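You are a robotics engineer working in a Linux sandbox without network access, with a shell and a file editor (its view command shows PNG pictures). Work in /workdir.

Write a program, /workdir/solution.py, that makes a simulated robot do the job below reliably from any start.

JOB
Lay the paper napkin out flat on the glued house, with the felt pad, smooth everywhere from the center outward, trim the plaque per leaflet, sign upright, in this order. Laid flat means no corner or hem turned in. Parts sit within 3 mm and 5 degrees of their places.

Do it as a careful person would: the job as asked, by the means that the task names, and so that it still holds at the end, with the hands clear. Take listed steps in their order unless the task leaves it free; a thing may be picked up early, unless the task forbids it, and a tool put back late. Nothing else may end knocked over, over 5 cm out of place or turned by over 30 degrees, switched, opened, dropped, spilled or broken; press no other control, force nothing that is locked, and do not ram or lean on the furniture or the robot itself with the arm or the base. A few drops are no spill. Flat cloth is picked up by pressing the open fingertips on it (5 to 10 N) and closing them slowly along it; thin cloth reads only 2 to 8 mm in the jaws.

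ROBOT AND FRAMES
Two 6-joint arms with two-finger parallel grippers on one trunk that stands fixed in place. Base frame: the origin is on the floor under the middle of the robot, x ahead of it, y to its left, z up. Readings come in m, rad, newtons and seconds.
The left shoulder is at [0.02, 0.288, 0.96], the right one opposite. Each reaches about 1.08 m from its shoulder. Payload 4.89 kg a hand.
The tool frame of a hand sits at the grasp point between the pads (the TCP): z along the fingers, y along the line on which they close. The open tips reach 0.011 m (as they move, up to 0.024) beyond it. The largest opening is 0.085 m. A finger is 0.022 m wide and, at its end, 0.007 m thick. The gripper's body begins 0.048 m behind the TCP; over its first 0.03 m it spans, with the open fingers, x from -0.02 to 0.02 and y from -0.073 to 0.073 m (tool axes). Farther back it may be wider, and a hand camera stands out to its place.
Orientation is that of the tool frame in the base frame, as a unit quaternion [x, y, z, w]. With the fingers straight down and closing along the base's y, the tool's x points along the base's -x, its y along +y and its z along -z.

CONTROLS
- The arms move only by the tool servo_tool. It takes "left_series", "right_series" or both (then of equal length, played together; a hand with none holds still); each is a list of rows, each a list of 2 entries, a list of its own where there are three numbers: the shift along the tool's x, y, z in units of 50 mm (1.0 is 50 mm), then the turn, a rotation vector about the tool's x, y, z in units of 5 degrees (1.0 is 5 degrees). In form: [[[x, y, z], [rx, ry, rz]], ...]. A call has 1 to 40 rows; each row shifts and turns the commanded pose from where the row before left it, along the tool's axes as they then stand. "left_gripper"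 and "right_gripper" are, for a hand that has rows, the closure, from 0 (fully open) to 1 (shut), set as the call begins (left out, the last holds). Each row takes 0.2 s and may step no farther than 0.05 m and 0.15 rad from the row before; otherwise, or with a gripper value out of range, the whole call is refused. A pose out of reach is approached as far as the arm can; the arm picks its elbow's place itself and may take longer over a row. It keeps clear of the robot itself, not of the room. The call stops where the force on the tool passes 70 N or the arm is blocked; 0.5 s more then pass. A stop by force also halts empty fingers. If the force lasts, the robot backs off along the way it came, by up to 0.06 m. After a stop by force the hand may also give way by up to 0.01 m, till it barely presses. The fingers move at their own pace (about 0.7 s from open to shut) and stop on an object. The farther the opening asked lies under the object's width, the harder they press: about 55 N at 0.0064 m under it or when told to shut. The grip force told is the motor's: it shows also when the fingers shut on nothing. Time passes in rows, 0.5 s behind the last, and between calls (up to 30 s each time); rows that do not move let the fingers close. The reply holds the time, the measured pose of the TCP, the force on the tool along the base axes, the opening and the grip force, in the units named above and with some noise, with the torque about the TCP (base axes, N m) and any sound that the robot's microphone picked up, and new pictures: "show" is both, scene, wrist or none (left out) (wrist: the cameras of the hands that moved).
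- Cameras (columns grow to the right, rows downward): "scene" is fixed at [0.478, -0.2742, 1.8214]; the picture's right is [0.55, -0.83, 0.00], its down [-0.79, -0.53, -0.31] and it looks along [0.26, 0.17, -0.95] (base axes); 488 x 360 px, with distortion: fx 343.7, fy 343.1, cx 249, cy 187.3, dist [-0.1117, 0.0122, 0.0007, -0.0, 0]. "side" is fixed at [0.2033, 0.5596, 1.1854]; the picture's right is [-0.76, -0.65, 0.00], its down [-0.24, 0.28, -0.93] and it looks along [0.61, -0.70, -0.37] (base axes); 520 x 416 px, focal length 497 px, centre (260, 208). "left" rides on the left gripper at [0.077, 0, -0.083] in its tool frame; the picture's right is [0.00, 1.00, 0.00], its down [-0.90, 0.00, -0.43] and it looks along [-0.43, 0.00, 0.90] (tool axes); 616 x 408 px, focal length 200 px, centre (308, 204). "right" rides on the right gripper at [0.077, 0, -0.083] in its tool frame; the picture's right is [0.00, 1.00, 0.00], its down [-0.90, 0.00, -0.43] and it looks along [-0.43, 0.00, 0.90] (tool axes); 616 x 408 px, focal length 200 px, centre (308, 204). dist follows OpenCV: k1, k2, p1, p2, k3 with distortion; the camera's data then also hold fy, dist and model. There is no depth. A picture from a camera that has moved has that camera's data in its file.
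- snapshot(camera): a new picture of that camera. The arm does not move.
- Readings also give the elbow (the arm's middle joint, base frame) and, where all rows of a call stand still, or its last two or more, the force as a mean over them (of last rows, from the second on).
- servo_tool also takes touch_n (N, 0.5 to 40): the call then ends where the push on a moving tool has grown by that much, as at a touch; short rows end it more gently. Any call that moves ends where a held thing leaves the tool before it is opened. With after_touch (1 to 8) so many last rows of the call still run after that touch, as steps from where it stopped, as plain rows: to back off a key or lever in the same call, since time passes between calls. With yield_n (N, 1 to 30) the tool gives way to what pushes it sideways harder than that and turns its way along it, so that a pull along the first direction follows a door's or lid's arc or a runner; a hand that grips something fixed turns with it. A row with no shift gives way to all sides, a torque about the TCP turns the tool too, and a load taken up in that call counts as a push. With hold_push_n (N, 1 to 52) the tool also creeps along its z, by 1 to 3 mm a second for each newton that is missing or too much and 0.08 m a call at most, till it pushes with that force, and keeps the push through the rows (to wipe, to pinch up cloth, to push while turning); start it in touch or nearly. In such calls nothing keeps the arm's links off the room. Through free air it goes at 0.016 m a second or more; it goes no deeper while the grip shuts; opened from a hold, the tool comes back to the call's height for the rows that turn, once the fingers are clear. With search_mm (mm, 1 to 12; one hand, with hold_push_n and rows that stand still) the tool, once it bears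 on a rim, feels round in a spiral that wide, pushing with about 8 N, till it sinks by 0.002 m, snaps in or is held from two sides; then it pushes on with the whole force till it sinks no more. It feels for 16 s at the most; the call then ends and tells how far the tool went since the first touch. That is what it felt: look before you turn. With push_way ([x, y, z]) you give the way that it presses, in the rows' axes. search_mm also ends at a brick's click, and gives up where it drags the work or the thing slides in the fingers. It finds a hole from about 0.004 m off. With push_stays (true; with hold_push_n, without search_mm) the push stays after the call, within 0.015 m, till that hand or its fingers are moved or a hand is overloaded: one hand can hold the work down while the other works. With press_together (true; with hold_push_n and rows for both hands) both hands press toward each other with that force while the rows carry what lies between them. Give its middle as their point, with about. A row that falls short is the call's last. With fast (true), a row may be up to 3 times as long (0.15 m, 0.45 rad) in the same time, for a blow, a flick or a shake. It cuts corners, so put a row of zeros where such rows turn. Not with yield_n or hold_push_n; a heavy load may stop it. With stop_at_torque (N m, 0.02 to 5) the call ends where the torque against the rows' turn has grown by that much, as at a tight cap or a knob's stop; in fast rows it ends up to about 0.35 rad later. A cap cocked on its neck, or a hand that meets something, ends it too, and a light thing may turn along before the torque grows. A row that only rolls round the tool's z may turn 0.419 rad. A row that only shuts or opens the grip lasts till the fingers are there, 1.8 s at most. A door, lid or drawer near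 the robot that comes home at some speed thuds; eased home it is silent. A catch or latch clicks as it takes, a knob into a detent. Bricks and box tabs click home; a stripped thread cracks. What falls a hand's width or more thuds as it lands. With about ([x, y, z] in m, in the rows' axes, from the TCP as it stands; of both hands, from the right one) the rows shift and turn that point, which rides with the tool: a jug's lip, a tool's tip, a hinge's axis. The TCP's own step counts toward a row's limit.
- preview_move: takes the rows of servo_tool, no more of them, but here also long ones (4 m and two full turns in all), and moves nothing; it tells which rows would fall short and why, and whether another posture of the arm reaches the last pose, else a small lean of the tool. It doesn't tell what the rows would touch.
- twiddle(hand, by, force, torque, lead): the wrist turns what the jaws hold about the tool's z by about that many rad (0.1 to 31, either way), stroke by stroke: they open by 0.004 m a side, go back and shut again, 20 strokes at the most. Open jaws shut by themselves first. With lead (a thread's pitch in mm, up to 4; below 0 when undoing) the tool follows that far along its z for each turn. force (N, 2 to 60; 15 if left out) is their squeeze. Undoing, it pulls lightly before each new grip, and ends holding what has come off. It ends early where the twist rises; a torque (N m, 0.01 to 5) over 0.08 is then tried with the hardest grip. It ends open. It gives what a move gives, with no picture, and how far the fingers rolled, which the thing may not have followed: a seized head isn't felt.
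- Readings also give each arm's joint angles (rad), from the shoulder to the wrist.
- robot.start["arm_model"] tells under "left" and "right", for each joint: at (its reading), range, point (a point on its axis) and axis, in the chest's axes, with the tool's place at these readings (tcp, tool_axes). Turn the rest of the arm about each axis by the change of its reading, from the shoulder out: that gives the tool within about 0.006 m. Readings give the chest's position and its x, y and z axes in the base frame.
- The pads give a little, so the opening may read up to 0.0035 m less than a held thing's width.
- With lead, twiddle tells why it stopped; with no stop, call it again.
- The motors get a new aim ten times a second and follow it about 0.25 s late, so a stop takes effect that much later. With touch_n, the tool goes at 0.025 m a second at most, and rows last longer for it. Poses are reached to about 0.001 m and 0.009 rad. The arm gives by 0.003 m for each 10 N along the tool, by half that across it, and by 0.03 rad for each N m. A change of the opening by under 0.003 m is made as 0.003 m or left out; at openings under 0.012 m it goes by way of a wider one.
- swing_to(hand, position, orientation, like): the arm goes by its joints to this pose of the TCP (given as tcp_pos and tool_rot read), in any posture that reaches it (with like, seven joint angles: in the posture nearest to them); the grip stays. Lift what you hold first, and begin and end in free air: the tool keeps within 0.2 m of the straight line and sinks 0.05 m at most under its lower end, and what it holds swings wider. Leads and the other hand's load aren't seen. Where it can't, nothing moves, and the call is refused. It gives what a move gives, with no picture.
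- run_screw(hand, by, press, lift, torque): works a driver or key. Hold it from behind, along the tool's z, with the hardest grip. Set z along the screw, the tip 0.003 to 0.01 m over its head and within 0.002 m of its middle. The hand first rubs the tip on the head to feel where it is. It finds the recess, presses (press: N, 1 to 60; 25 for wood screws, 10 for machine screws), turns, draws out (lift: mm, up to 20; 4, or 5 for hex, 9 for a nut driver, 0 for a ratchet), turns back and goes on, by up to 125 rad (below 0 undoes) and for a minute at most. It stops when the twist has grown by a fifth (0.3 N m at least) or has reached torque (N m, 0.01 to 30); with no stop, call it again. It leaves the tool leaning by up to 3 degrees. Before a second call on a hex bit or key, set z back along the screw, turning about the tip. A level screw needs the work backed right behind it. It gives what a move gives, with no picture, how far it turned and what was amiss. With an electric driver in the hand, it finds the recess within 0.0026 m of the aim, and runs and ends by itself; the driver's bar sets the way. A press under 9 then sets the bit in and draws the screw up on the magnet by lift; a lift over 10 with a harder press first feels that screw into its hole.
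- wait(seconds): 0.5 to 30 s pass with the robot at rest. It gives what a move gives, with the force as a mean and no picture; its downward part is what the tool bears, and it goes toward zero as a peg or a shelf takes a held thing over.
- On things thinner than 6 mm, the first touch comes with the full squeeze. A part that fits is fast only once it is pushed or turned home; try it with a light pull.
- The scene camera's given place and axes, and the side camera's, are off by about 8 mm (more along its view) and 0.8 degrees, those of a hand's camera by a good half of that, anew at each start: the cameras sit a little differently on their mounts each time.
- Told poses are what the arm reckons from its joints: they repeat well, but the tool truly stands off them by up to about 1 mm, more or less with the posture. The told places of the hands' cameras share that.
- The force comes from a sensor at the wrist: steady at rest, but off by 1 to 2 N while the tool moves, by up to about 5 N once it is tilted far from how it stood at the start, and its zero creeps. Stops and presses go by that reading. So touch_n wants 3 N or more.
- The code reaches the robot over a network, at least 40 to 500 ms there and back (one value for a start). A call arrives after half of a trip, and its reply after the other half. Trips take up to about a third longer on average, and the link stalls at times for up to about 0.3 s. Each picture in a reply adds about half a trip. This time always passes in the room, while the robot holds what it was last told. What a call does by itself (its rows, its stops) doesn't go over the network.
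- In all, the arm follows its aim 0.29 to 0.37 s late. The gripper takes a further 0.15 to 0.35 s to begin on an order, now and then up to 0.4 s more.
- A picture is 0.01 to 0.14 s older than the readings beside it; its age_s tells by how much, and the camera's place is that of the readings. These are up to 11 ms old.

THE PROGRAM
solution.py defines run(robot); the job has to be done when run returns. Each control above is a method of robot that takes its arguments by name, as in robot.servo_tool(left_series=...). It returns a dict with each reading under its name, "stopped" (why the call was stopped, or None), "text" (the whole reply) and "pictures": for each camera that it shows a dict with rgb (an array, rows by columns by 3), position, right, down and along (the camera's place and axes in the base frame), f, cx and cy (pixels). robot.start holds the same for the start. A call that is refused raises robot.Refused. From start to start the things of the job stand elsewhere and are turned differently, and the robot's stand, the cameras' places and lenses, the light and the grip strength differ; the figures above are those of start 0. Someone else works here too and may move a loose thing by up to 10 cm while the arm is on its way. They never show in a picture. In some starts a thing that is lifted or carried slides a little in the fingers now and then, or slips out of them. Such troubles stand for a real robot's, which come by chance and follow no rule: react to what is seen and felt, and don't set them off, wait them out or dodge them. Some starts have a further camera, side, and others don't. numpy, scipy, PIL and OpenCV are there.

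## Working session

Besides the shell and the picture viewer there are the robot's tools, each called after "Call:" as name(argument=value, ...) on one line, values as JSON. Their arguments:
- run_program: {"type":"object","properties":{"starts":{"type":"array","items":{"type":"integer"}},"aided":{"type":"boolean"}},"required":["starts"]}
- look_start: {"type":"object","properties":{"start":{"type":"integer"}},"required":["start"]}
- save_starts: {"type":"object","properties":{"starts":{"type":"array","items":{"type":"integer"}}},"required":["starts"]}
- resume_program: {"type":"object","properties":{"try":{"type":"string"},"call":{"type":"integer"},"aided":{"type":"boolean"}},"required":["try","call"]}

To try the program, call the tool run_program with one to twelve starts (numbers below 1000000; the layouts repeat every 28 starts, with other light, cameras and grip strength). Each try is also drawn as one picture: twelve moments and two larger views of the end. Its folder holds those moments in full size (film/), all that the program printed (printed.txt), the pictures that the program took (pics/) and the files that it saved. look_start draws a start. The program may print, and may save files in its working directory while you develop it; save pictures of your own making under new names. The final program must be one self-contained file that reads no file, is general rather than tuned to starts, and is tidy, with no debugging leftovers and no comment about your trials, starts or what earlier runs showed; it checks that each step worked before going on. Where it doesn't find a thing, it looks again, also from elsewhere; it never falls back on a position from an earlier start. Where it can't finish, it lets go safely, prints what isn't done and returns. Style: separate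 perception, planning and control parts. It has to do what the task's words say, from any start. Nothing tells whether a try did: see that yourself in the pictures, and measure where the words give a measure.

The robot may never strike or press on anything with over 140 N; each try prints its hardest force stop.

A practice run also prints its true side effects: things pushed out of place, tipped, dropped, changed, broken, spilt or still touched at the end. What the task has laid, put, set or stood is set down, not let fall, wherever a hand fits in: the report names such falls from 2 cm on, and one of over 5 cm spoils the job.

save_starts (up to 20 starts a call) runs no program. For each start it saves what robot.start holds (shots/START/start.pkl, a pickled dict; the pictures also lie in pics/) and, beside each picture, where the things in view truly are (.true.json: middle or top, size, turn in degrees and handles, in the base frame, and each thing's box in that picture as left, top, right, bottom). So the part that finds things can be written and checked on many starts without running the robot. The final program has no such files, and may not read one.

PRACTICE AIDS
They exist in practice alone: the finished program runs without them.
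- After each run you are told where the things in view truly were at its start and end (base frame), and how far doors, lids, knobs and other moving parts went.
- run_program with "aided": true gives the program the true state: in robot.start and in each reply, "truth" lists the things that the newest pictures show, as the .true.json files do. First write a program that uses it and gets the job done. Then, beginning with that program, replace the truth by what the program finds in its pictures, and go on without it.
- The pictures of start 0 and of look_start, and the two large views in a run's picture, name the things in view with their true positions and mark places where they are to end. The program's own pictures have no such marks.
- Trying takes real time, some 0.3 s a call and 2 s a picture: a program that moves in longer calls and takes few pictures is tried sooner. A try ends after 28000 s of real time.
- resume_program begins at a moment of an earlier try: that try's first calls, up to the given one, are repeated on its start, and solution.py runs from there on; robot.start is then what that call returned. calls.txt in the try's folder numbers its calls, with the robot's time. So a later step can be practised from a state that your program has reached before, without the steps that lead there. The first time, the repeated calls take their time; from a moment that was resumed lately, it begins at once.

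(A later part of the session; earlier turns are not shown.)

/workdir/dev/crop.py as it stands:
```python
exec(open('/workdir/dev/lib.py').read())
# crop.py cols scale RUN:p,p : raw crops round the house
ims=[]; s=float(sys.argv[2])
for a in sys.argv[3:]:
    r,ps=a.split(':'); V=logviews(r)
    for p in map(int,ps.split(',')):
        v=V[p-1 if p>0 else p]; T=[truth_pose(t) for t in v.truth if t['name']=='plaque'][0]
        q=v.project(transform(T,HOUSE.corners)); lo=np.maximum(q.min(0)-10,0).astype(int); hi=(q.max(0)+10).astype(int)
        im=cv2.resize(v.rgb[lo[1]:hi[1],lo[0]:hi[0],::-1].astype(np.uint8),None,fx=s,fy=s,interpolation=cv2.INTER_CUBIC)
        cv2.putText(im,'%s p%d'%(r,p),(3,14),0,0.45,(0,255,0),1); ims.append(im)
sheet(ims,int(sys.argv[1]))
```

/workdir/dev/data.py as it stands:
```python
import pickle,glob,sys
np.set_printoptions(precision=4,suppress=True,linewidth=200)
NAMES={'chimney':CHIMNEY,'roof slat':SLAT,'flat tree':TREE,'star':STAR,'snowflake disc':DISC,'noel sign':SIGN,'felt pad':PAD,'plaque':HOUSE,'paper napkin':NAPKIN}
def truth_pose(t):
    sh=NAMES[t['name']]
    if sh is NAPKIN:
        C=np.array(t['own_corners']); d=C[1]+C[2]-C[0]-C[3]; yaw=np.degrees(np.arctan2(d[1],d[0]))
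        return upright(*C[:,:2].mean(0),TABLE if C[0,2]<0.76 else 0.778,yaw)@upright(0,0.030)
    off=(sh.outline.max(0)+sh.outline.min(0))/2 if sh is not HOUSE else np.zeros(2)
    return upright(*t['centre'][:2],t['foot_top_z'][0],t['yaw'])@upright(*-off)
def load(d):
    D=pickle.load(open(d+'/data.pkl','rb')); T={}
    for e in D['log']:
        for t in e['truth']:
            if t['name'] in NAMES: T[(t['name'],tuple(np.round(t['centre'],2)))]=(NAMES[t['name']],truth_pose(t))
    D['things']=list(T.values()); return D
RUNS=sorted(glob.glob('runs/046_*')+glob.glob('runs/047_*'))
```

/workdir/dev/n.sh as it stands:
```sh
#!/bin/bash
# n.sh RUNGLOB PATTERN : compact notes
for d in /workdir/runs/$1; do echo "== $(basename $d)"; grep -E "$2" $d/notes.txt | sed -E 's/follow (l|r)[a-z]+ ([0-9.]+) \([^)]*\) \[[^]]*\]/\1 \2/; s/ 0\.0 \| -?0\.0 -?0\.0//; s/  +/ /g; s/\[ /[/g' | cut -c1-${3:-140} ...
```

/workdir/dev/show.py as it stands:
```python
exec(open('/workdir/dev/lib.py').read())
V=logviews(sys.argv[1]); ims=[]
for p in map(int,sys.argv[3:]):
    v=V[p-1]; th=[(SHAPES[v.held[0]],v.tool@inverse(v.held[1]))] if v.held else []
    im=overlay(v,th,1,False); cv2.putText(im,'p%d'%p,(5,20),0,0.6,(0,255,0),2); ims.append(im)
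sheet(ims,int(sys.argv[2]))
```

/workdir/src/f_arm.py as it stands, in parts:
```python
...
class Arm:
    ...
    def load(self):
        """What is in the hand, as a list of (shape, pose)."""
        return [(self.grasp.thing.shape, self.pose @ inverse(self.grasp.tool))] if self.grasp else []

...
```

```bash
cd /workdir; cat dev/lib.py | head -50; python3 dev/show.py '065_start10' 3 74 75 76 77 79 80
```

```text
import glob as _g
exec(''.join(open(f).read() for f in sorted(_g.glob('/workdir/src/[a-e]_*.py')))+open('/workdir/dev/data.py').read())
import time
def mkviews(D):
    eyes={}; V=[]
    for e in D['log']:
        h=e['side']
        if h not in eyes: eyes[h]=Eye(inverse(e['tool'])@camera_pose(e['picture']))
        v=View(e['picture'],eyes[h],e['opening']); v.tag=e['tag']; v.side=h; V.append(v)
    for h in eyes: eyes[h].wood=table_tint([v for v in V if v.side==h and v.tag=='survey'])
    return eyes,V
def err(shape,p,T):
    d=inverse(T)@p; per=360/shape.symmetry
    return d[:2,3]*1e3,(yaw_of(d)+per/2)%per-per/2
def calibrated(D,show=False):
    eyes,V=mkviews(D); P={}; I=np.eye(4)
    f=sightings(HOUSE,[v for v in V if v.tag=='survey'],WORKTOP,count=2)[0]
    for h in HANDS:
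        g=fit_pose([(HOUSE,I)],f.pose,[v for v in V if v.side==h and v.tag=='calib'],searches=(16,8,4,2),calibrate=True)
        g=fit_pose([(HOUSE,I),(BOARD,I)],g.pose,[v for v in V if v.side==h and v.tag in('calib','survey')],searches=(4,2,2),calibrate=True)
        P[h]=g.pose; T=[T for s,T in D['things'] if s is HOUSE][0]
        if show: print(h,eyes[h].wood.round(2),'%.2f %.2f'%(f.support,g.support),'cam',(eyes[h].error[:3,3]*1e3).round(1),np.degrees(turn_of(eyes[h].error)).round(2),'house',np.round(g.pose[:2,3]*1e3-T[:2,3]*1e3,1),'%.2f'%err(HOUSE,g.pose,T)[1])
    return eyes,V,P
def cached(d):
    import os
    if not os.path.exists(d+'/cal.pkl'):
        D=load(d); eyes,V,P=calibrated(D); pickle.dump(({h:eyes[h].error for h in eyes},P),open(d+'/cal.pkl','wb'))
    D=load(d); eyes,V=mkviews(D); E,P=pickle.load(open(d+'/cal.pkl','rb'))
    for h in eyes: eyes[h].error=E[h]
    return D,eyes,V,P
def overlay(v,things,s=2,mask=True):
    im=cv2.resize(v.rgb[...,::-1].astype(np.uint8),None,fx=s,fy=s,interpolation=cv2.INTER_CUBIC); cl=v.clear()
    if mask:
        c,_=cv2.findContours(cv2.resize(v.clear(0),None,fx=s,fy=s,interpolation=cv2.INTER_NEAREST),cv2.RETR_LIST,cv2.CHAIN_APPROX_NONE); cv2.drawContours(im,c,-1,(0,255,255),1)
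    for sh,T in things:
        for p in contour(sh,T,v,cl)[1]: cv2.circle(im,tuple(np.round((p*s-0.5)*16).astype(int)),12,(255,0,255),-1,shift=4)
    return im
def sheet(ims,cols,name='v/a.png'):
    H=max(i.shape[0] for i in ims); W=max(i.shape[1] for i in ims); M=np.zeros((-(-len(ims)//cols)*H,cols*W,3),np.uint8)
    for k,i in enumerate(ims): M[k//cols*H:k//cols*H+i.shape[0],k%cols*W:k%cols*W+i.shape[1]]=i if i.ndim==3 else i[...,None]
    cv2.imwrite('/workdir/'+name,M)
SHAPES={s.name:s for s in NAMES.values()}
def logviews(d):
    V=[]
    for e in pickle.load(open(glob.glob('/workdir/runs/'+d)[0]+'/log.pkl','rb')):
        v=View.__new__(View); t=e['told']
        View.__init__(v,dict(rgb=cv2.imdecode(e['rgb'],1),position=t[:3,3],right=t[:3,0],down=t[:3,1],along=t[:3,2],f=e['f'],cx=e['c'][0],cy=e['c'][1]),Eye(**e['eye']),e['opening'])
        v.side=e['side']; v.truth=e['truth']; v.held=e['held']; V.append(v)
    return V
```

View /workdir/v/a.png

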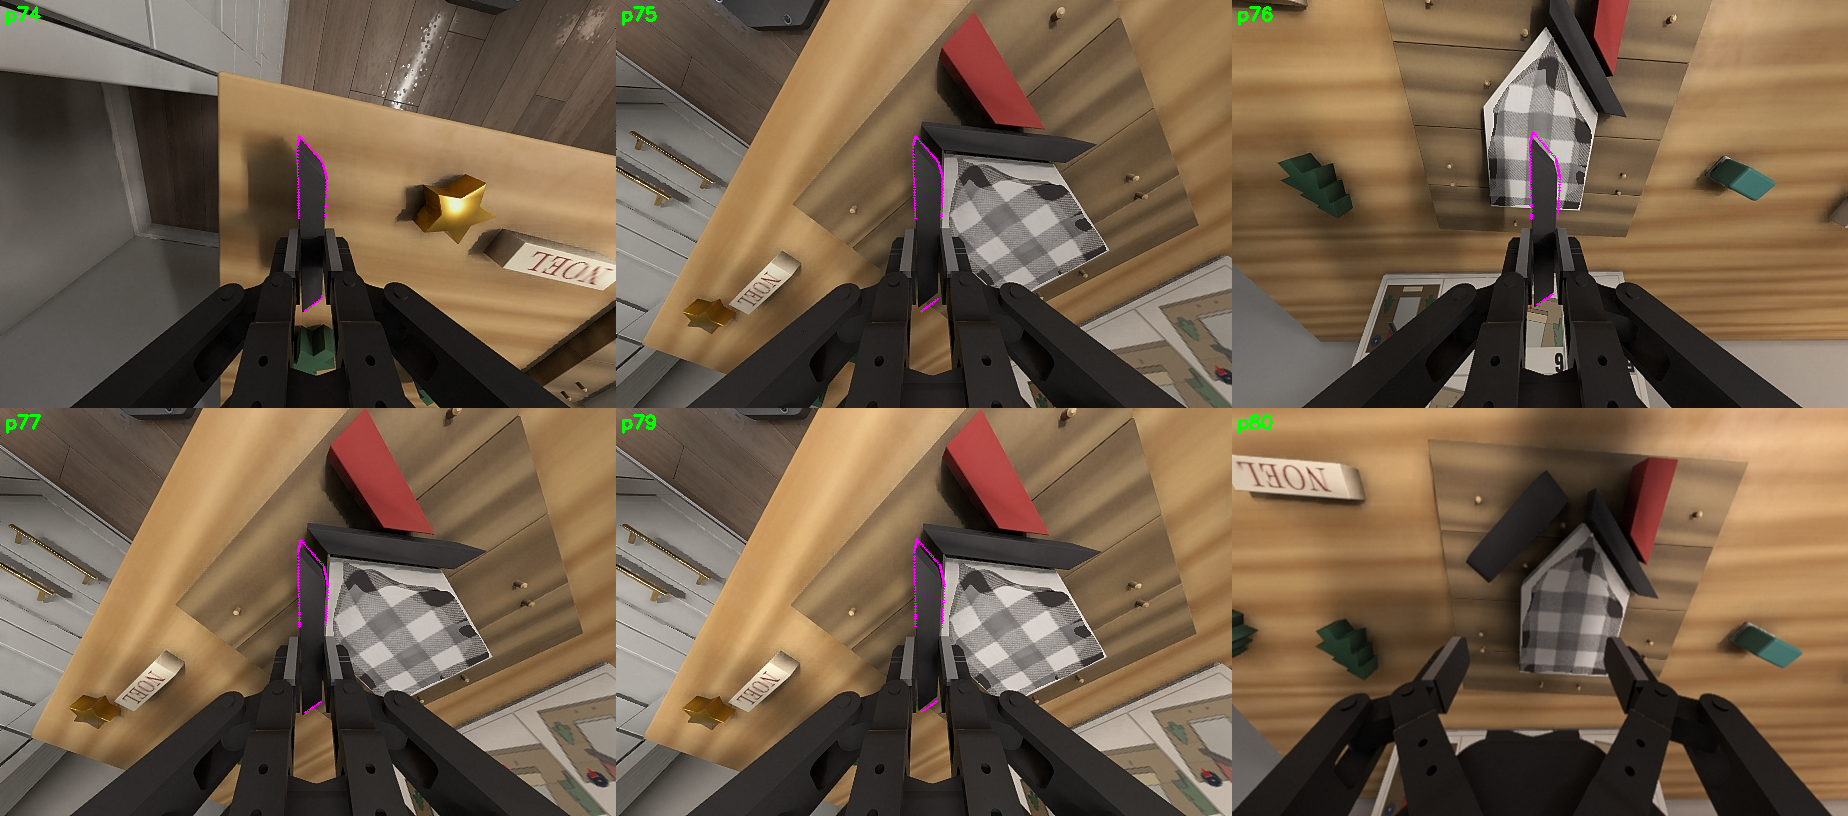

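```bash
cd /workdir; python3 dev/crop.py 4 2.4 '065_start7:22,23,36,60' '065_start13:21,22,-3,-1'; dev/n.sh '065*start13' 'follow|stroke|grip|shift|PRINT' 120 | cut -c1-130; dev/n.sh '065*start10' 'follow|stroke|FITTED|fetch' 120 | head -44
```

```text
== 065_start13
 112 p20 l 0.58 nap d[-2.6 -1.1] rot-2 L[0 1 -4 0] z[0 0 1 2] top9 open1.0
 112 p20 PRINT 0.68 flaw 0.57 (-3.1 -1.8 -3.0)
 121 p20 shift [0.3 0.2 2.1] rot0.1 F[-1. 0.6 4.6] 
 124 p21 l 0.56 nap d[-0.1 0.6] rot1 L[0 2 -3 1] z[0 0 5 10] top15 open1.0
 124 p21 PRINT 0.66 flaw 0.65 (-1.0 1.3 1.3)
 139 p24 grip 0.0281 2.6 [0.7 -0.8 0. ] rot0.5 F[-0.7 0.2 2.9] 
 231 p27 stroke [-43. -11.7] [2.4 3.4 6. ] nap d[-1.7 0.5] rot2 L[-1 -10 -12 -1] z[4 3 1 10] top11 open1.0
 240 p28 stroke [-43. -41.3] [1.8 2.8 5.4] nap d[-1.8 -0. ] rot2 L[-1 -8 -16 -2] z[4 0 1 11] top11 open0.99
 249 p29 stroke [-43. 18.] [1.7 2.7 5.6] nap d[-3.1 -0.4] rot1 L[-4 -9 -17 -2] z[2 3 0 10] top14 open0.97
 259 p30 stroke [-43. -71.] [1.4 2.6 6.4] nap d[-2.9 -0.5] rot2 L[-4 -8 -19 -2] z[0 3 0 13] top13 open0.95
 269 p31 stroke [-28.7 34. ] [1.5 2.4 7.1] nap d[-2.7 -0.5] rot2 L[-4 -8 -20 -2] z[0 3 0 12] top13 open0.96
 278 p32 stroke [-14.3 -71. ] [1.6 2.7 6.1] nap d[-2.3 -0.2] rot2 L[-5 -8 -20 -3] z[1 2 0 12] top12 open0.95
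 288 p33 stroke [-14.3 50. ] [1.5 2.5 5.5] nap d[-2.3 -0.2] rot2 L[-5 -8 -20 -4] z[1 2 0 9] top12 open0.96
 298 p34 stroke [-6. 66.] [1.2 2.6 5.6] nap d[-2.4 0. ] rot2 L[-5 -9 -20 -4] z[1 2 0 9] top12 open0.96
 308 p35 l 0.66 nap d[-3.5 0.1] rot2 L[-7 -13 -23 -4] z[1 4 1 8] top14 open0.93
 308 p35 PRINT 0.52 flaw 0.48 (-6.1 2.0 2.8)
 338 p39 grip 0.0281 2.1 [0.7 0.5 -1. ] rot0.5 F[-0.1 -0.1 2.8] 
 364 p42 stroke [43. -11.7] [-0.7 -1.7 7.6] nap d[-3.5 0.3] rot2 L[-5 -14 -20 -2] z[0 5 0 3] top15 open0.95
 374 p43 stroke [43. -41.3] [-0.1 -1.6 5.2] nap d[-3.5 0.3] rot2 L[-5 -13 -19 -2] z[0 2 0 3] top12 open0.96
 384 p44 stroke [43. 18.] [-0.6 -1.2 5.6] nap d[-3.3 0.6] rot2 L[-6 -14 -18 -3] z[0 2 5 3] top13 open0.96
 394 p45 stroke [43. -71.] [-0.3 -1.8 6.1] nap d[-3.5 0.3] rot2 L[-7 -13 -18 -3] z[0 2 4 3] top12 open0.96
 403 p46 stroke [28.7 34. ] [0.5 -1.3 5.5] nap d[-3. 0.3] rot2 L[-6 -12 -18 -2] z[0 2 2 2] top12 open0.96
 413 p47 stroke [14.3 -71. ] [-1. -1. 6.] nap d[-3.9 1. ] rot3 L[-5 -17 -18 -2] z[0 8 7 3] top12 open0.96
 423 p48 stroke [14.3 50. ] [0.1 -1.4 5.4] nap d[-4.4 1.6] rot3 L[-6 -16 -19 -3] z[0 10 5 2] top13 open0.95
 433 p49 r 0.67 nap d[-3.7 1.5] rot3 L[-5 -16 -21 -3] z[0 9 5 7] top12 open0.94
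 433 p49 PRINT 0.48 flaw 0.81 (-5.8 2.0 3.8)
 434 p50 r 0.63 nap d[-3.7 1.5] rot3 L[-5 -16 -21 -3] z[0 9 5 7] top12 open0.94
 434 p50 PRINT 0.48 flaw 0.78 (-5.8 2.7 3.5)
 466 p54 grip 0.0281 2.3 [0.3 -0.4 0.2] rot0.3 F[-0.3 0.4 3.1] 
 480 p57 l 0.67 nap d[-3.7 1.5] rot3 L[-5 -16 -21 -3] z[0 9 5 7] top12 open0.94
 480 p57 PRINT 0.53 flaw 0.51 (-7.1 2.6 4.3)
 490 p57 shift [1. 0.9 2. ] rot0.2 F[0.6 0.8 3.9] 
 493 p58 l 0.65 nap d[-2.9 1.2] rot3 L[-7 -17 -25 -7] z[7 10 5 9] top13 open0.87
 493 p58 PRINT 0.45 flaw 0.66 (-7.2 2.9 4.3)
 494 p59 l 0.63 nap d[-2.9 1.2] rot3 L[-7 -17 -25 -7] z[7 10 5 9] top13 open0.87
 494 p59 PRINT 0.45 flaw 0.80 (-5.8 3.0 3.5)
== 065_start10
 80 p17 r 0.84 nap d[218.9 78.2] rot-176 L[0 0 0 1] z[-38 -38 -38 -37] top-35 open1.0
 92 p18 r 0.83 nap d[217. 77.1] rot-176 L[0 0 0 1] z[-38 -38 -38 -37] top-35 open1.0
 162 p22 l 0.69 nap d[-0.7 6.4] rot1 L[-1 -2 -11 0] z[0 0 11 9] top13 open0.99
 175 p23 l 0.70 nap d[-1.3 1.3] rot0 L[-1 -3 -14 -1] z[0 0 14 9] top14 open0.99
 178 p24 fetch felt pad left Grip(x=0, y=0, yaw=0, width=28, tips=5.1, cost=0.0) lean -0 cost 0.1 
 288 p29 stroke [43. -11.7] [-2.2 -0.9 6.4] nap d[-1.9 -1.6] rot-2 L[-1 -8 -19 -1] z[0 0 9 6] top13 open0.98
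 298 p30 stroke [43. -41.3] [-1.9 -0.5 7. ] nap d[-1.4 -2.1] rot-3 L[-1 -8 -18 -1] z[0 0 8 6] top13 open0.98
 308 p31 stroke [43. 18.] [-2.1 -0.3 5.1] nap d[-0.6 -0.1] rot-1 L[-1 -1 -12 -1] z[0 0 12 5] top12 open1.0
 320 p32 stroke [43. -71.] [-2. -0.5 6.8] nap d[-0.8 0.1] rot-0 L[-1 -2 -12 -1] z[0 0 12 5] top12 open0.99
 330 p33 stroke [28.7 34. ] [-2.5 -0.5 5.3] nap d[-0.4 0.4] rot-1 L[-1 -2 -11 0] z[0 0 11 5] top12 open1.0
 341 p34 stroke [14.3 -71. ] [-2.7 -0.7 5.8] nap d[-0.7 0.1] rot-1 L[-1 -3 -13 0] z[0 0 13 5] top13 open1.0
 352 p35 stroke [14.3 50. ] [-2.2 -0.7 5.4] nap d[-0.9 0.3] rot-1 L[-1 -4 -13 0] z[0 0 13 5] top13 open1.0
 365 p36 stroke [6. 66.] [-2.2 -0.9 5.3] nap d[-0.3 -0.1] rot-1 L[-1 -3 -15 -1] z[0 0 12 2] top12 open1.0
 375 p37 l 0.67 nap d[-0.4 -0.1] rot-0 L[-1 -4 -16 -2] z[0 0 12 4] top12 open1.0
 396 p39 fetch felt pad right Grip(x=0, y=0, yaw=0, width=28, tips=5.1, cost=0.0) lean -0 cost 0.0 
 435 p44 stroke [-43. -11.7] [-1.4 -0.1 5.4] nap d[0.3 -0. ] rot0 L[-2 -1 -13 -2] z[0 0 0 4] top4 open1.0
 445 p45 stroke [-43. -41.3] [-2.1 -0.4 7.2] nap d[1.1 0. ] rot-0 L[-1 -1 -15 -3] z[0 0 0 5] top8 open0.98
 455 p46 stroke [-43. 18.] [-1.7 -0.8 6.5] nap d[0.8 -0. ] rot0 L[-1 -1 -14 -4] z[0 0 0 2] top8 open0.98
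 466 p47 stroke [-43. -71.] [-1.3 -1. 6.5] nap d[0.8 -0.3] rot-0 L[-2 -2 -14 -4] z[0 0 0 1] top8 open0.97
 476 p48 stroke [-28.7 34. ] [-1.3 -0.8 6.4] nap d[0.8 -0.3] rot-0 L[-2 -2 -14 -4] z[0 0 0 2] top3 open0.97
 486 p49 stroke [-14.3 -71. ] [-1.6 -0.6 6.7] nap d[0.8 -0.3] rot-0 L[-2 -2 -14 -4] z[0 0 0 2] top4 open0.97
 497 p50 stroke [-14.3 50. ] [-1.8 -0.8 6.7] nap d[0.6 -0. ] rot-0 L[-2 -1 -14 -4] z[0 0 0 2] top5 open0.97
 509 p51 r 0.74 nap d[0.4 -0. ] rot-0 L[-2 -3 -15 -4] z[0 0 4 2] top5 open0.97
 529 p53 fetch felt pad left Grip(x=0, y=0, yaw=0, width=28, tips=5.1, cost=0.0) lean -0 cost 0.0 
 554 p58 l 0.73 nap d[0.4 -0. ] rot-0 L[-2 -3 -15 -4] z[0 0 4 2] top5 open0.97
 562 p59 fetch chimney right Grip(x=0, y=10.5, yaw=90, width=22, tips=8, cost=0.0) lean 16 cost 2.3 
 616 p64 r 0.77 nap d[0.3 0.4] rot-0 L[-2 -2 -15 -3] z[0 0 4 2] top5 open0.97
 616 p64 FITTED chimney 0.99 (-0.2 -0.0 -0.7) [0.5 0.5 0.0 yaw0.0 tilt0]
 619 p65 fetch roof slat right Grip(x=35, y=0, yaw=0, width=14, tips=22.5, cost=1.1666666666666667) lean -0 cost 1.2 
 655 p70 r 0.74 nap d[-0.4 -0.7] rot-1 L[-2 -8 -20 -3] z[0 0 3 2] top8 open0.96
 655 p70 FITTED roof slat 0.60 (-1.1 -1.2 -0.3) [1.1 1.1 0.0 yaw0.0 tilt0]
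 660 p71 fetch roof slat right Grip(x=0, y=0, yaw=0, width=14, tips=22.5, cost=0.0) lean -0 cost 0.1 
 686 p76 r 0.60 nap d[-0.4 -0.7] rot-1 L[-2 -8 -20 -3] z[0 0 3 2] top8 open0.96
 698 p78 r 0.58 nap d[-0.4 -0.7] rot-1 L[-2 -8 -20 -3] z[0 0 3 2] top8 open0.96
```

View /workdir/v/a.png

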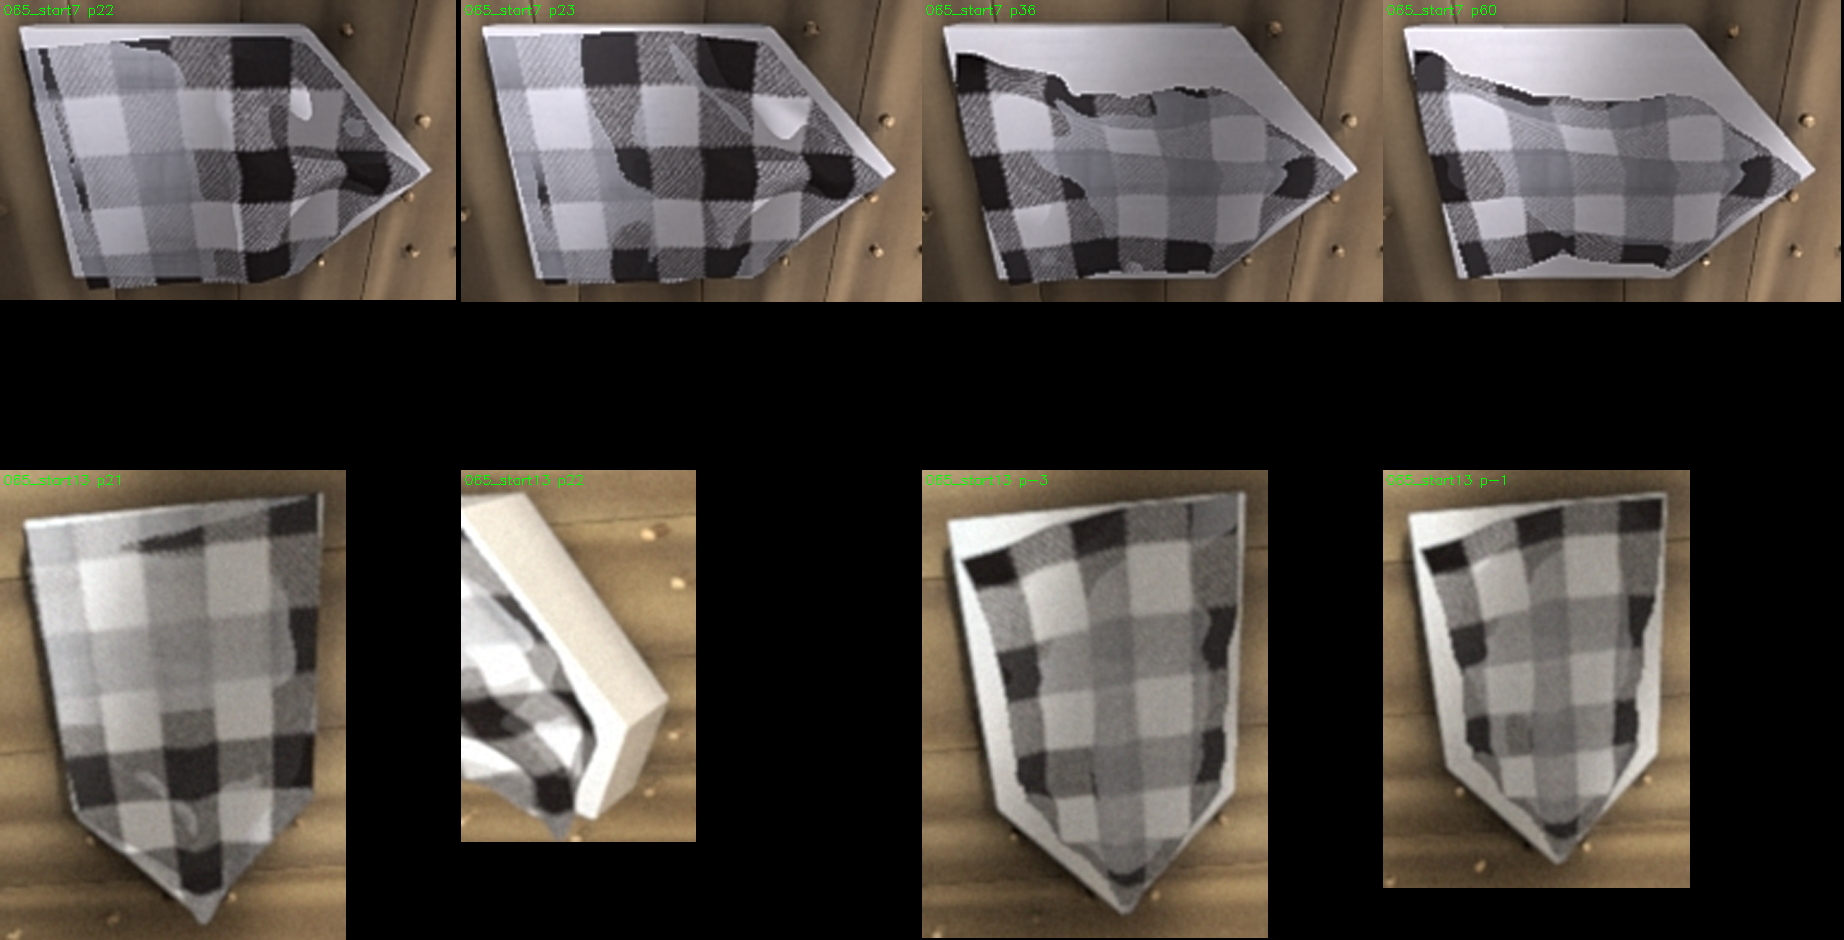

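```bash
cd /workdir; ls -t dev/x_*.py | head -30 | tr '\n' ' '; echo; for d in runs/0[2-6]*; do [ -f $d/notes.txt ] && echo "$(basename $d) n=$(grep -c 'nap d' $d/notes.txt) $(grep 'nap d' $d/notes.txt | tail -1 | sed -E 's/.*nap d/d/; s/  +/ /g' | cut -c1-80)"; done; cat dev/x_base.py; cat dev/mkx.sh
```

```text
dev/x_seat.py dev/x_pad.py dev/x_tilt.py dev/x_grip.py dev/x_rub.py dev/x_dab.py dev/x_base.py dev/x_lay.py 
048_start3 n=0 
049_start5 n=10 d[ 3.7 27.8] rot-79 L[-20 -17 -54 -29] z[ 9 5 7 14] top27 open0.61
050_start3 n=30 d[-0.1 -2.3] rot1 L[-15 -8 -12 -5] z[7 7 9 5] top9 open0.96
050_start5 n=33 d[ 0.8 -2.7] rot2 L[-13 -6 -13 -3] z[0 5 5 6] top6 open0.99
050_start9 n=34 d[ 77.5 -74.8] rot33 L[-46 -70 -40 -54] z[-10 -4 0 0] top2 open0.38
051_start1 n=3 d[-8.4 29.1] rot22 L[ 0 -68 -18 -28] z[0 2 5 1] top19 open0.75
051_start3 n=5 d[2.6 3.1] rot5 L[ 0 0 -3 0] z[0 0 1 0] top8 open1.0
051_start4 n=4 d[-227.9 -49.4] rot-8 L[ 0 0 -4 1] z[-38 -38 -33 -37] top-32 open1.0
051_start5 n=5 d[-212.7 -9.6] rot-3 L[-1 1 -1 0] z[-38 -38 -32 -37] top-28 open1.0
051_start6 n=1 d[-200. -54.] rot-0 L[-12 -3 0 -9] z[-32 -35 -38 -34] top-21 open1.0
051_start8 n=5 d[ 1.1 -0.5] rot-2 L[-9 -2 -1 0] z[ 9 19 0 0] top19 open1.0
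052_start1 n=2 d[2.3 4.2] rot3 L[ 0 0 -2 0] z[0 0 3 2] top9 open1.0
052_start12 n=2 d[5.4 5.3] rot7 L[-1 0 -7 0] z[0 0 1 4] top9 open1.0
052_start13 n=2 d[1.5 5.7] rot3 L[ 0 1 -4 1] z[0 0 1 5] top10 open1.0
052_start3 n=2 d[2.7 3.8] rot4 L[-1 0 -4 0] z[0 0 1 8] top8 open1.0
052_start4 n=2 d[5.2 4.2] rot7 L[-1 2 -3 0] z[0 0 0 5] top7 open1.0
052_start5 n=2 d[4.4 4.1] rot6 L[ 0 1 -4 1] z[0 0 1 0] top9 open1.0
052_start6 n=2 d[1.9 3.5] rot2 L[ 0 1 -2 1] z[0 0 0 1] top8 open1.0
052_start8 n=2 d[3.7 4.4] rot5 L[ 0 0 -4 1] z[0 0 6 0] top10 open1.0
053_start3 n=0 
054_start13 n=1 d[-0.1 -0.1] rot1 L[-1 1 -3 0] z[0 0 0 3] top7 open1.0
054_start3 n=1 d[-2.2 -0.7] rot-1 L[ 0 1 -2 0] z[0 1 0 4] top8 open1.0
054_start5 n=1 d[-3.3 0.8] rot-1 L[ 0 0 -4 0] z[0 0 4 1] top7 open1.0
055_start12 n=0 
055_start13 n=0 
055_start3 n=0 
055_start5 n=0 
056_start13 n=0 
056_start3 n=0 
057_start3 n=0 
057_start5 n=0 
057_start8 n=0 
058_start3 n=0 
058_start5 n=0 
059_start3 n=0 
059_start5 n=0 
060_start8 n=0 
061_start15 n=25 d[-1.7 0.5] rot0 L[ -6 -11 -11 -7] z[ 1 13 4 7] top13 open0.93
062_start5 n=0 
063_start5 n=0 
064_start15 n=24 d[-1.5 0.8] rot1 L[ -2 -7 -14 0] z[0 7 5 6] top7 open1.0
064_start2 n=23 d[-1.7 1.7] rot2 L[ -9 -11 -14 -2] z[3 9 5 3] top9 open0.96
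065_start10 n=26 d[-0.4 -0.7] rot-1 L[ -2 -8 -20 -3] z[0 0 3 2] top8 open0.96
065_start13 n=23 d[-2.9 1.2] rot3 L[ -7 -17 -25 -7] z[ 7 10 5 9] top13 open0.87
065_start7 n=25 d[ 3.9 -0. ] rot3 L[ -8 -8 -29 -10] z[7 4 4 1] top7 open0.82
def true_of(name): return [truth_pose(t) for t in TRUTH['now'] if t['name']==name][0]
def lay_now(arm,P,v=70,w=19*MM,turn=4,back=4):
    nap=true_of('paper napkin'); nap[2,3]=TABLE
    hold=upright(0,v*MM)@pose_of(tip_reach(w)*UP,hand_down(90))
    arm.move(raised(nap@hold,.08),opening=w); arm.move(raised(nap@hold,.009),0.05,within=.7*MM); arm.move(raised(nap@hold,.006),0.05,within=.7*MM)
    arm.feel_to(raised(nap@hold,-.01),3); arm.press(5,1.2)
    for o in (w*2/3,w/3,0): arm.press(5,0.6,opening=o)
    at=lambda dy,dz: P@upright(0,(dy-back)*MM,HOUSE_TOP+dz*MM)@hold@upright(yaw=turn)
    arm.rise(0.16,0.1); arm.move(at(-110,120),0.1); arm.move(at(-110,105),.05); arm.move(at(-25,18),.05); arm.move(at(0,8),.05,within=.7*MM)
    arm.feel_to(at(0,-10),3); arm.press(4,0.6)
    for o in (w/2,w): arm.press(4,0.6,opening=o)
    arm.rise(0.08,0.05)
def take_pad(arm,T,lean,tips,hard):
    T=T.copy(); T[2,3]=TABLE; T=T if T[0,0]>0 else T@upright(yaw=180)
    axes=hand_down(0,lean); low=axes@[11*MM*np.sign(lean),0,tip_reach(28*MM)]
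    goal=T@pose_of(np.array([0,0,tips*MM])-low,axes)
    arm.move(raised(goal,.09),opening=48*MM); arm.move(raised(goal,.012),0.08); arm.move(goal,0.02,within=.6*MM)
    if hard: arm.set_opening(26*MM)
    else: arm.close_gently(28*MM)
    tool=inverse(T)@arm.pose; arm.rise(.09,.08); return tool
def tilts(arm,goal):
    d=np.degrees(turn_of(arm.pose@inverse(goal))); return 'tilt%5.2f%5.2f z%4.1f F%s T%s f%.0f'%(d[0],d[1],(arm.pose-goal)[2,3]*1e3,np.array(arm.reading('ft_force')),np.round(np.array(arm.reading('wrist_torque'))[:2]*100).astype(int),arm.reading('finger_force'))
def nap_off():
    return np.linalg.norm((inverse(truth_pose(TRUTH['plaque']))@true_of('paper napkin'))[:2,3])
#!/bin/bash
cd /workdir && cat src/[a-f]_*.py dev/starts.py "$@" dev/debug.py > solution.py && cat >> solution.py <<'EOT'
_init=Eye.__init__
EOT
python3 -c "import solution" && echo built; date
```

```bash
cd /workdir; ls runs/065_start7; python3 - <<'E'
import pickle
L=pickle.load(open('/workdir/runs/065_start7/log.pkl','rb'))
for p in (22,35):
    for t in L[p]['truth']:
        if t['name'] in('paper napkin','felt pad','plaque'): print(t)
E
```

```text
calls.txt
film
film.png
log.pkl
notes.txt
pics
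printed.txt
solution.py
{'name': 'paper napkin', 'centre': [0.795, -0.106, 0.78], 'corners': [[0.743, -0.175, 0.778], [0.851, -0.171, 0.778], [0.795, -0.014, 0.789], [0.744, -0.069, 0.789]], 'top_z': 0.79, 'own_corners': [[0.743, -0.175, 0.778], [0.851, -0.171, 0.778], [0.845, -0.063, 0.779], [0.744, -0.069, 0.789]], 'lies_open': 1.0}
{'name': 'felt pad', 'centre': [0.816, 0.245, 0.759], 'size': [0.05, 0.03, 0.039], 'yaw': -115.0, 'tilt': 0, 'foot_top_z': [0.74, 0.779]}
{'name': 'plaque', 'centre': [0.794, -0.09, 0.759], 'size': [0.27, 0.28, 0.038], 'yaw': 0.0, 'tilt': 0, 'foot_top_z': [0.74, 0.778]}
{'name': 'paper napkin', 'centre': [0.798, -0.106, 0.78], 'corners': [[0.746, -0.165, 0.797], [0.85, -0.168, 0.782], [0.796, -0.013, 0.783], [0.796, -0.013, 0.783]], 'top_z': 0.797, 'own_corners': [[0.746, -0.165, 0.797], [0.85, -0.168, 0.782], [0.844, -0.066, 0.781], [0.76, -0.073, 0.779]], 'lies_open': 0.86}
{'name': 'felt pad', 'centre': [0.819, -0.092, 0.911], 'size': [0.05, 0.03, 0.039], 'yaw': 180.0, 'tilt': 10, 'foot_top_z': [0.887, 0.935]}
{'name': 'plaque', 'centre': [0.794, -0.09, 0.759], 'size': [0.27, 0.28, 0.038], 'yaw': 0.0, 'tilt': 0, 'foot_top_z': [0.74, 0.778]}
```

```bash
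cd /workdir; python3 dev/crop.py 2 1.5 '065_start7:29,31,32,35'
```

```text
(no output)
```

View /workdir/v/a.png

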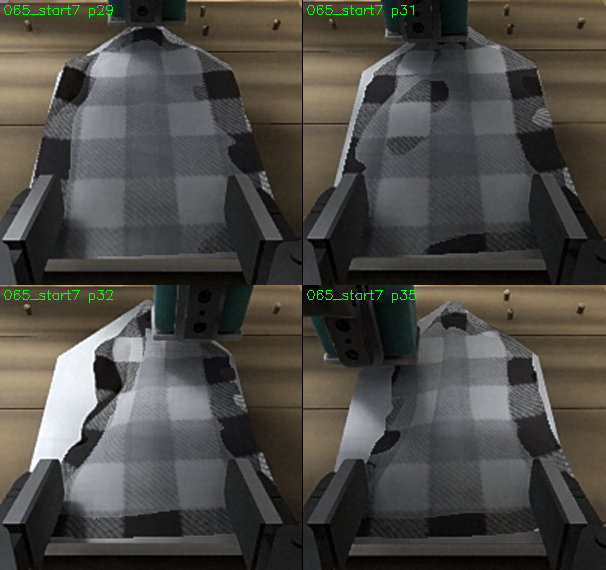

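```bash
cd /workdir; cat dev/starts.py; cat dev/x_rub.py | head -50; tail -12 runs/065_start7/calls.txt | cut -c1-160; wc -l runs/065_start7/calls.txt; grep -n '' runs/065_start7/calls.txt | awk -F'[ ,]+' '{print}' | sed -n '1,3p' | cut -c1-200; ls -la runs/065_start7/pics | head -5; cat runs/065_start7/printed.txt | head
```

```text
STARTS={0: [0.5456, 0.1327, 1.0717, 0.5386, -0.3914, 1.0105], 1: [0.5345, 0.1692, 1.0472, 0.6507, -0.3131, 1.0518], 2: [0.5256, 0.1951, 1.0916, 0.5409, -0.3109, 1.0657], 3: [0.5403, 0.1484, 1.0711, 0.5771, -0.3435, 1.0983], 4: [0.5808, 0.1268, 1.1026, 0.5111, -0.23, 1.1085], 5: [0.5425, 0.1419, 1.0215, 0.7128, -0.2796, 1.0115], 6: [0.5357, 0.1652, 1.0716, 0.6363, -0.3391, 1.1118], 7: [0.558, 0.0556, 1.0316, 0.4815, -0.3578, 1.0445], 8: [0.6452, 0.2915, 1.1029, 0.6409, -0.3115, 1.0365], 9: [0.6659, 0.2326, 1.0522, 0.5087, -0.2354, 1.0879], 10: [0.5513, 0.1045, 1.0586, 0.5042, -0.2447, 1.0727], 11: [0.5293, 0.184, 1.1046, 0.6229, -0.3249, 1.0558], 12: [0.6342, 0.2043, 1.014, 0.6547, -0.2943, 1.0521], 13: [0.6513, 0.2143, 1.0119, 0.5823, -0.2691, 1.0081], 14: [0.657, 0.216, 1.03, 0.6436, -0.4082, 1.0768], 15: [0.5345, 0.1684, 1.0678, 0.6234, -0.3964, 1.106], 16: [0.5368, 0.1605, 1.1049, 0.6364, -0.2411, 1.0974], 17: [0.5497, 0.1104, 1.0627, 0.6923, -0.3948, 1.0422], 18: [0.5439, 0.1388, 1.1173, 0.6219, -0.3823, 1.0255], 19: [0.5986, 0.1377, 1.0632, 0.5784, -0.309, 1.0677], 20: [0.5175, 0.216, 1.1108, 0.6223, -0.3034, 1.0699], 21: [0.5832, 0.2039, 1.109, 0.562, -0.2268, 1.0642], 22: [0.5236, 0.2001, 1.0837, 0.5506, -0.2633, 1.0668], 23: [0.5929, 0.1698, 1.0744, 0.6793, -0.3975, 1.0866], 24: [0.5358, 0.1656, 1.0554, 0.5928, -0.3736, 1.0727], 25: [0.5465, 0.1241, 1.1184, 0.5568, -0.2585, 1.0647], 26: [0.539, 0.1526, 1.093, 0.5191, -0.2111, 1.1108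], 27: [0.5911, 0.2133, 1.1099, 0.5426, -0.2461, 1.0744], 28: [0.5578, 0.0565, 1.0516, 0.5768, -0.3461, 1.0526], 29: [0.597, 0.1696, 1.0783, 0.6268, -0.4017, 1.0427], 30: [0.6245, 0.1531, 1.069, 0.642, -0.3317, 1.0642], 31: [0.5483, 0.1149, 1.0383, 0.6896, -0.3202, 1.0594], 32: [0.5838, 0.2179, 1.043, 0.5748, -0.3121, 1.0539], 33: [0.5425, 0.1413, 1.0758, 0.5737, -0.3012, 1.0829], 34: [0.5125, 0.2273, 1.0834, 0.6087, -0.2434, 1.0299], 35: [0.5433, 0.1381, 1.0242, 0.518, -0.289, 1.1171], 36: [0.5355, 0.1637, 1.0634, 0.6668, -0.3776, 1.0975], 37: [0.5985, 0.2685, 1.0413, 0.5262, -0.1933, 1.087], 38: [0.5679, 0.2193, 1.0914, 0.5707, -0.3069, 1.0562], 39: [0.5359, 0.1637, 1.0178, 0.6056, -0.3555, 1.0428]}
def which(robot):
    v=np.r_[robot.start['left_tcp_pos'],robot.start['right_tcp_pos']]
    return min(STARTS,key=lambda k:np.abs(v-STARTS[k]).sum())
BASE=dict(lean=16,tips=10,N=4,speed=0.022,dabs=1,still=1.4,hold=6)
VAR={3:dict(),5:dict(),13:dict(dabs=0,speed=0.04,still=0.8),12:dict(dabs=0,speed=0.04,still=0.8)}
def short(): return napkin_truth()[4:]
def rub(arm,holder,plan,tool,N,speed,still,hold,**k):
    at=lambda spot: plan.pad_at(arm.side,spot)@tool
    aside=raised(at(plan.CENTRE+0.08*plan.toward(arm.side)),HOVER); arm.move(raised(aside,.03),.15); arm.move(aside,.1)
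    H=plan.holding(holder.side)
    holder.move(raised(H,.15),opening=SPREAD); holder.move(raised(H,7*MM),0.08,within=1*MM); holder.feel_to(raised(H,-.01),4); holder.press(hold,1.0,push_stays=True)
    note('hold',holder.look() and short())
    for end in plan.strokes(arm.side):
        down=at(plan.CENTRE); arm.move(raised(down,.015),.1); arm.move(raised(down,.003),.05); arm.press(N,still)
        arm.press_along(N,arm.rows_to(shifted(arm.pose,(at(end)-down)[:3,3]),speed)); s=tilts(arm,at(end)); arm.rise(.015)
        note(end/MM,s,holder.look() and short())
    arm.move(aside,.1); holder.rise(.06,.05); note('off',holder.look() and short()); holder.move(PARKED[holder.side])
def rub_try(robot,**V):
    link=Link(robot); L,R=Arm(link,'left'),Arm(link,'right'); P=truth_pose(TRUTH['plaque']); T=true_of('felt pad')
    R.move(PARKED['right']); lay_now(L,P); note('laid',L.look() and short())
    tool=take_pad(L,T,V['lean'],V['tips'],1)
    plan=Smoothing(Bench({s:P for s in HANDS},[],None,None))
    L.move(raised(plan.pad_at('left',plan.CENTRE)@tool,.05),.12)
    if V['dabs']:
        for spot in plan.dabs():
            goal=plan.pad_at('left',spot)@tool
            L.move(raised(goal,.015),.1); L.move(raised(goal,.003),.05); L.press(V['N'],V['still']); L.rise(.015)
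        L.rise(.05); note('dabbed',L.look() and short())
    rub(L,R,plan,tool,**V)
    S=upright(0.72,0.21,TABLE); L.move(raised(S@tool,.08),.12); L.move(raised(S@tool,.006),.05); L.feel_to(raised(S@tool,-.006),4); L.set_opening(.048); L.rise(.1); L.look(); L.move(PARKED['left'])
    R.move(raised(S@tool,.15)); R.look(); tool=take_pad(R,true_of('felt pad'),V['lean'],V['tips'],1)
    rub(R,L,plan,tool,**V)
    R.move(raised(plan.pad_at('right',plan.CENTRE)@tool,.12),.12); note('END',R.look() and short())
def run(robot):
    k=which(robot); note(k,VAR[k]); rub_try(robot,**{**BASE,**VAR[k]})
289 504.9 s servo_tool
290 505.0 s snapshot
291 506.4 s servo_tool
292 508.3 s servo_tool
293 510.3 s servo_tool
294 511.8 s servo_tool
295 514.5 s servo_tool
296 514.6 s snapshot
297 516.0 s servo_tool
298 516.1 s snapshot
299 520.9 s servo_tool
300 522.0 s servo_tool
300 runs/065_start7/calls.txt
1:1 2.9 s servo_tool
2:2 3.0 s snapshot
3:3 5.9 s servo_tool
total 21740
drwxr-xr-x 2 agent agent   4096 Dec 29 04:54 .
drwxr-xr-x 4 agent agent   4096 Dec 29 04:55 ..
-rw-r--r-- 1 agent agent    195 Jan  1  1970 000_left.json
-rw-r--r-- 1 agent agent 338791 Jan  1  1970 000_left.png
Stopped: the napkin didn't stay flat and in place. Not done: smoothing it, fitting the chimney, fitting the roof slat, fitting the roof slat, fitting the tree, fitting the tree, fitting the snowflake disc, fitting the star, fitting the sign.
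```

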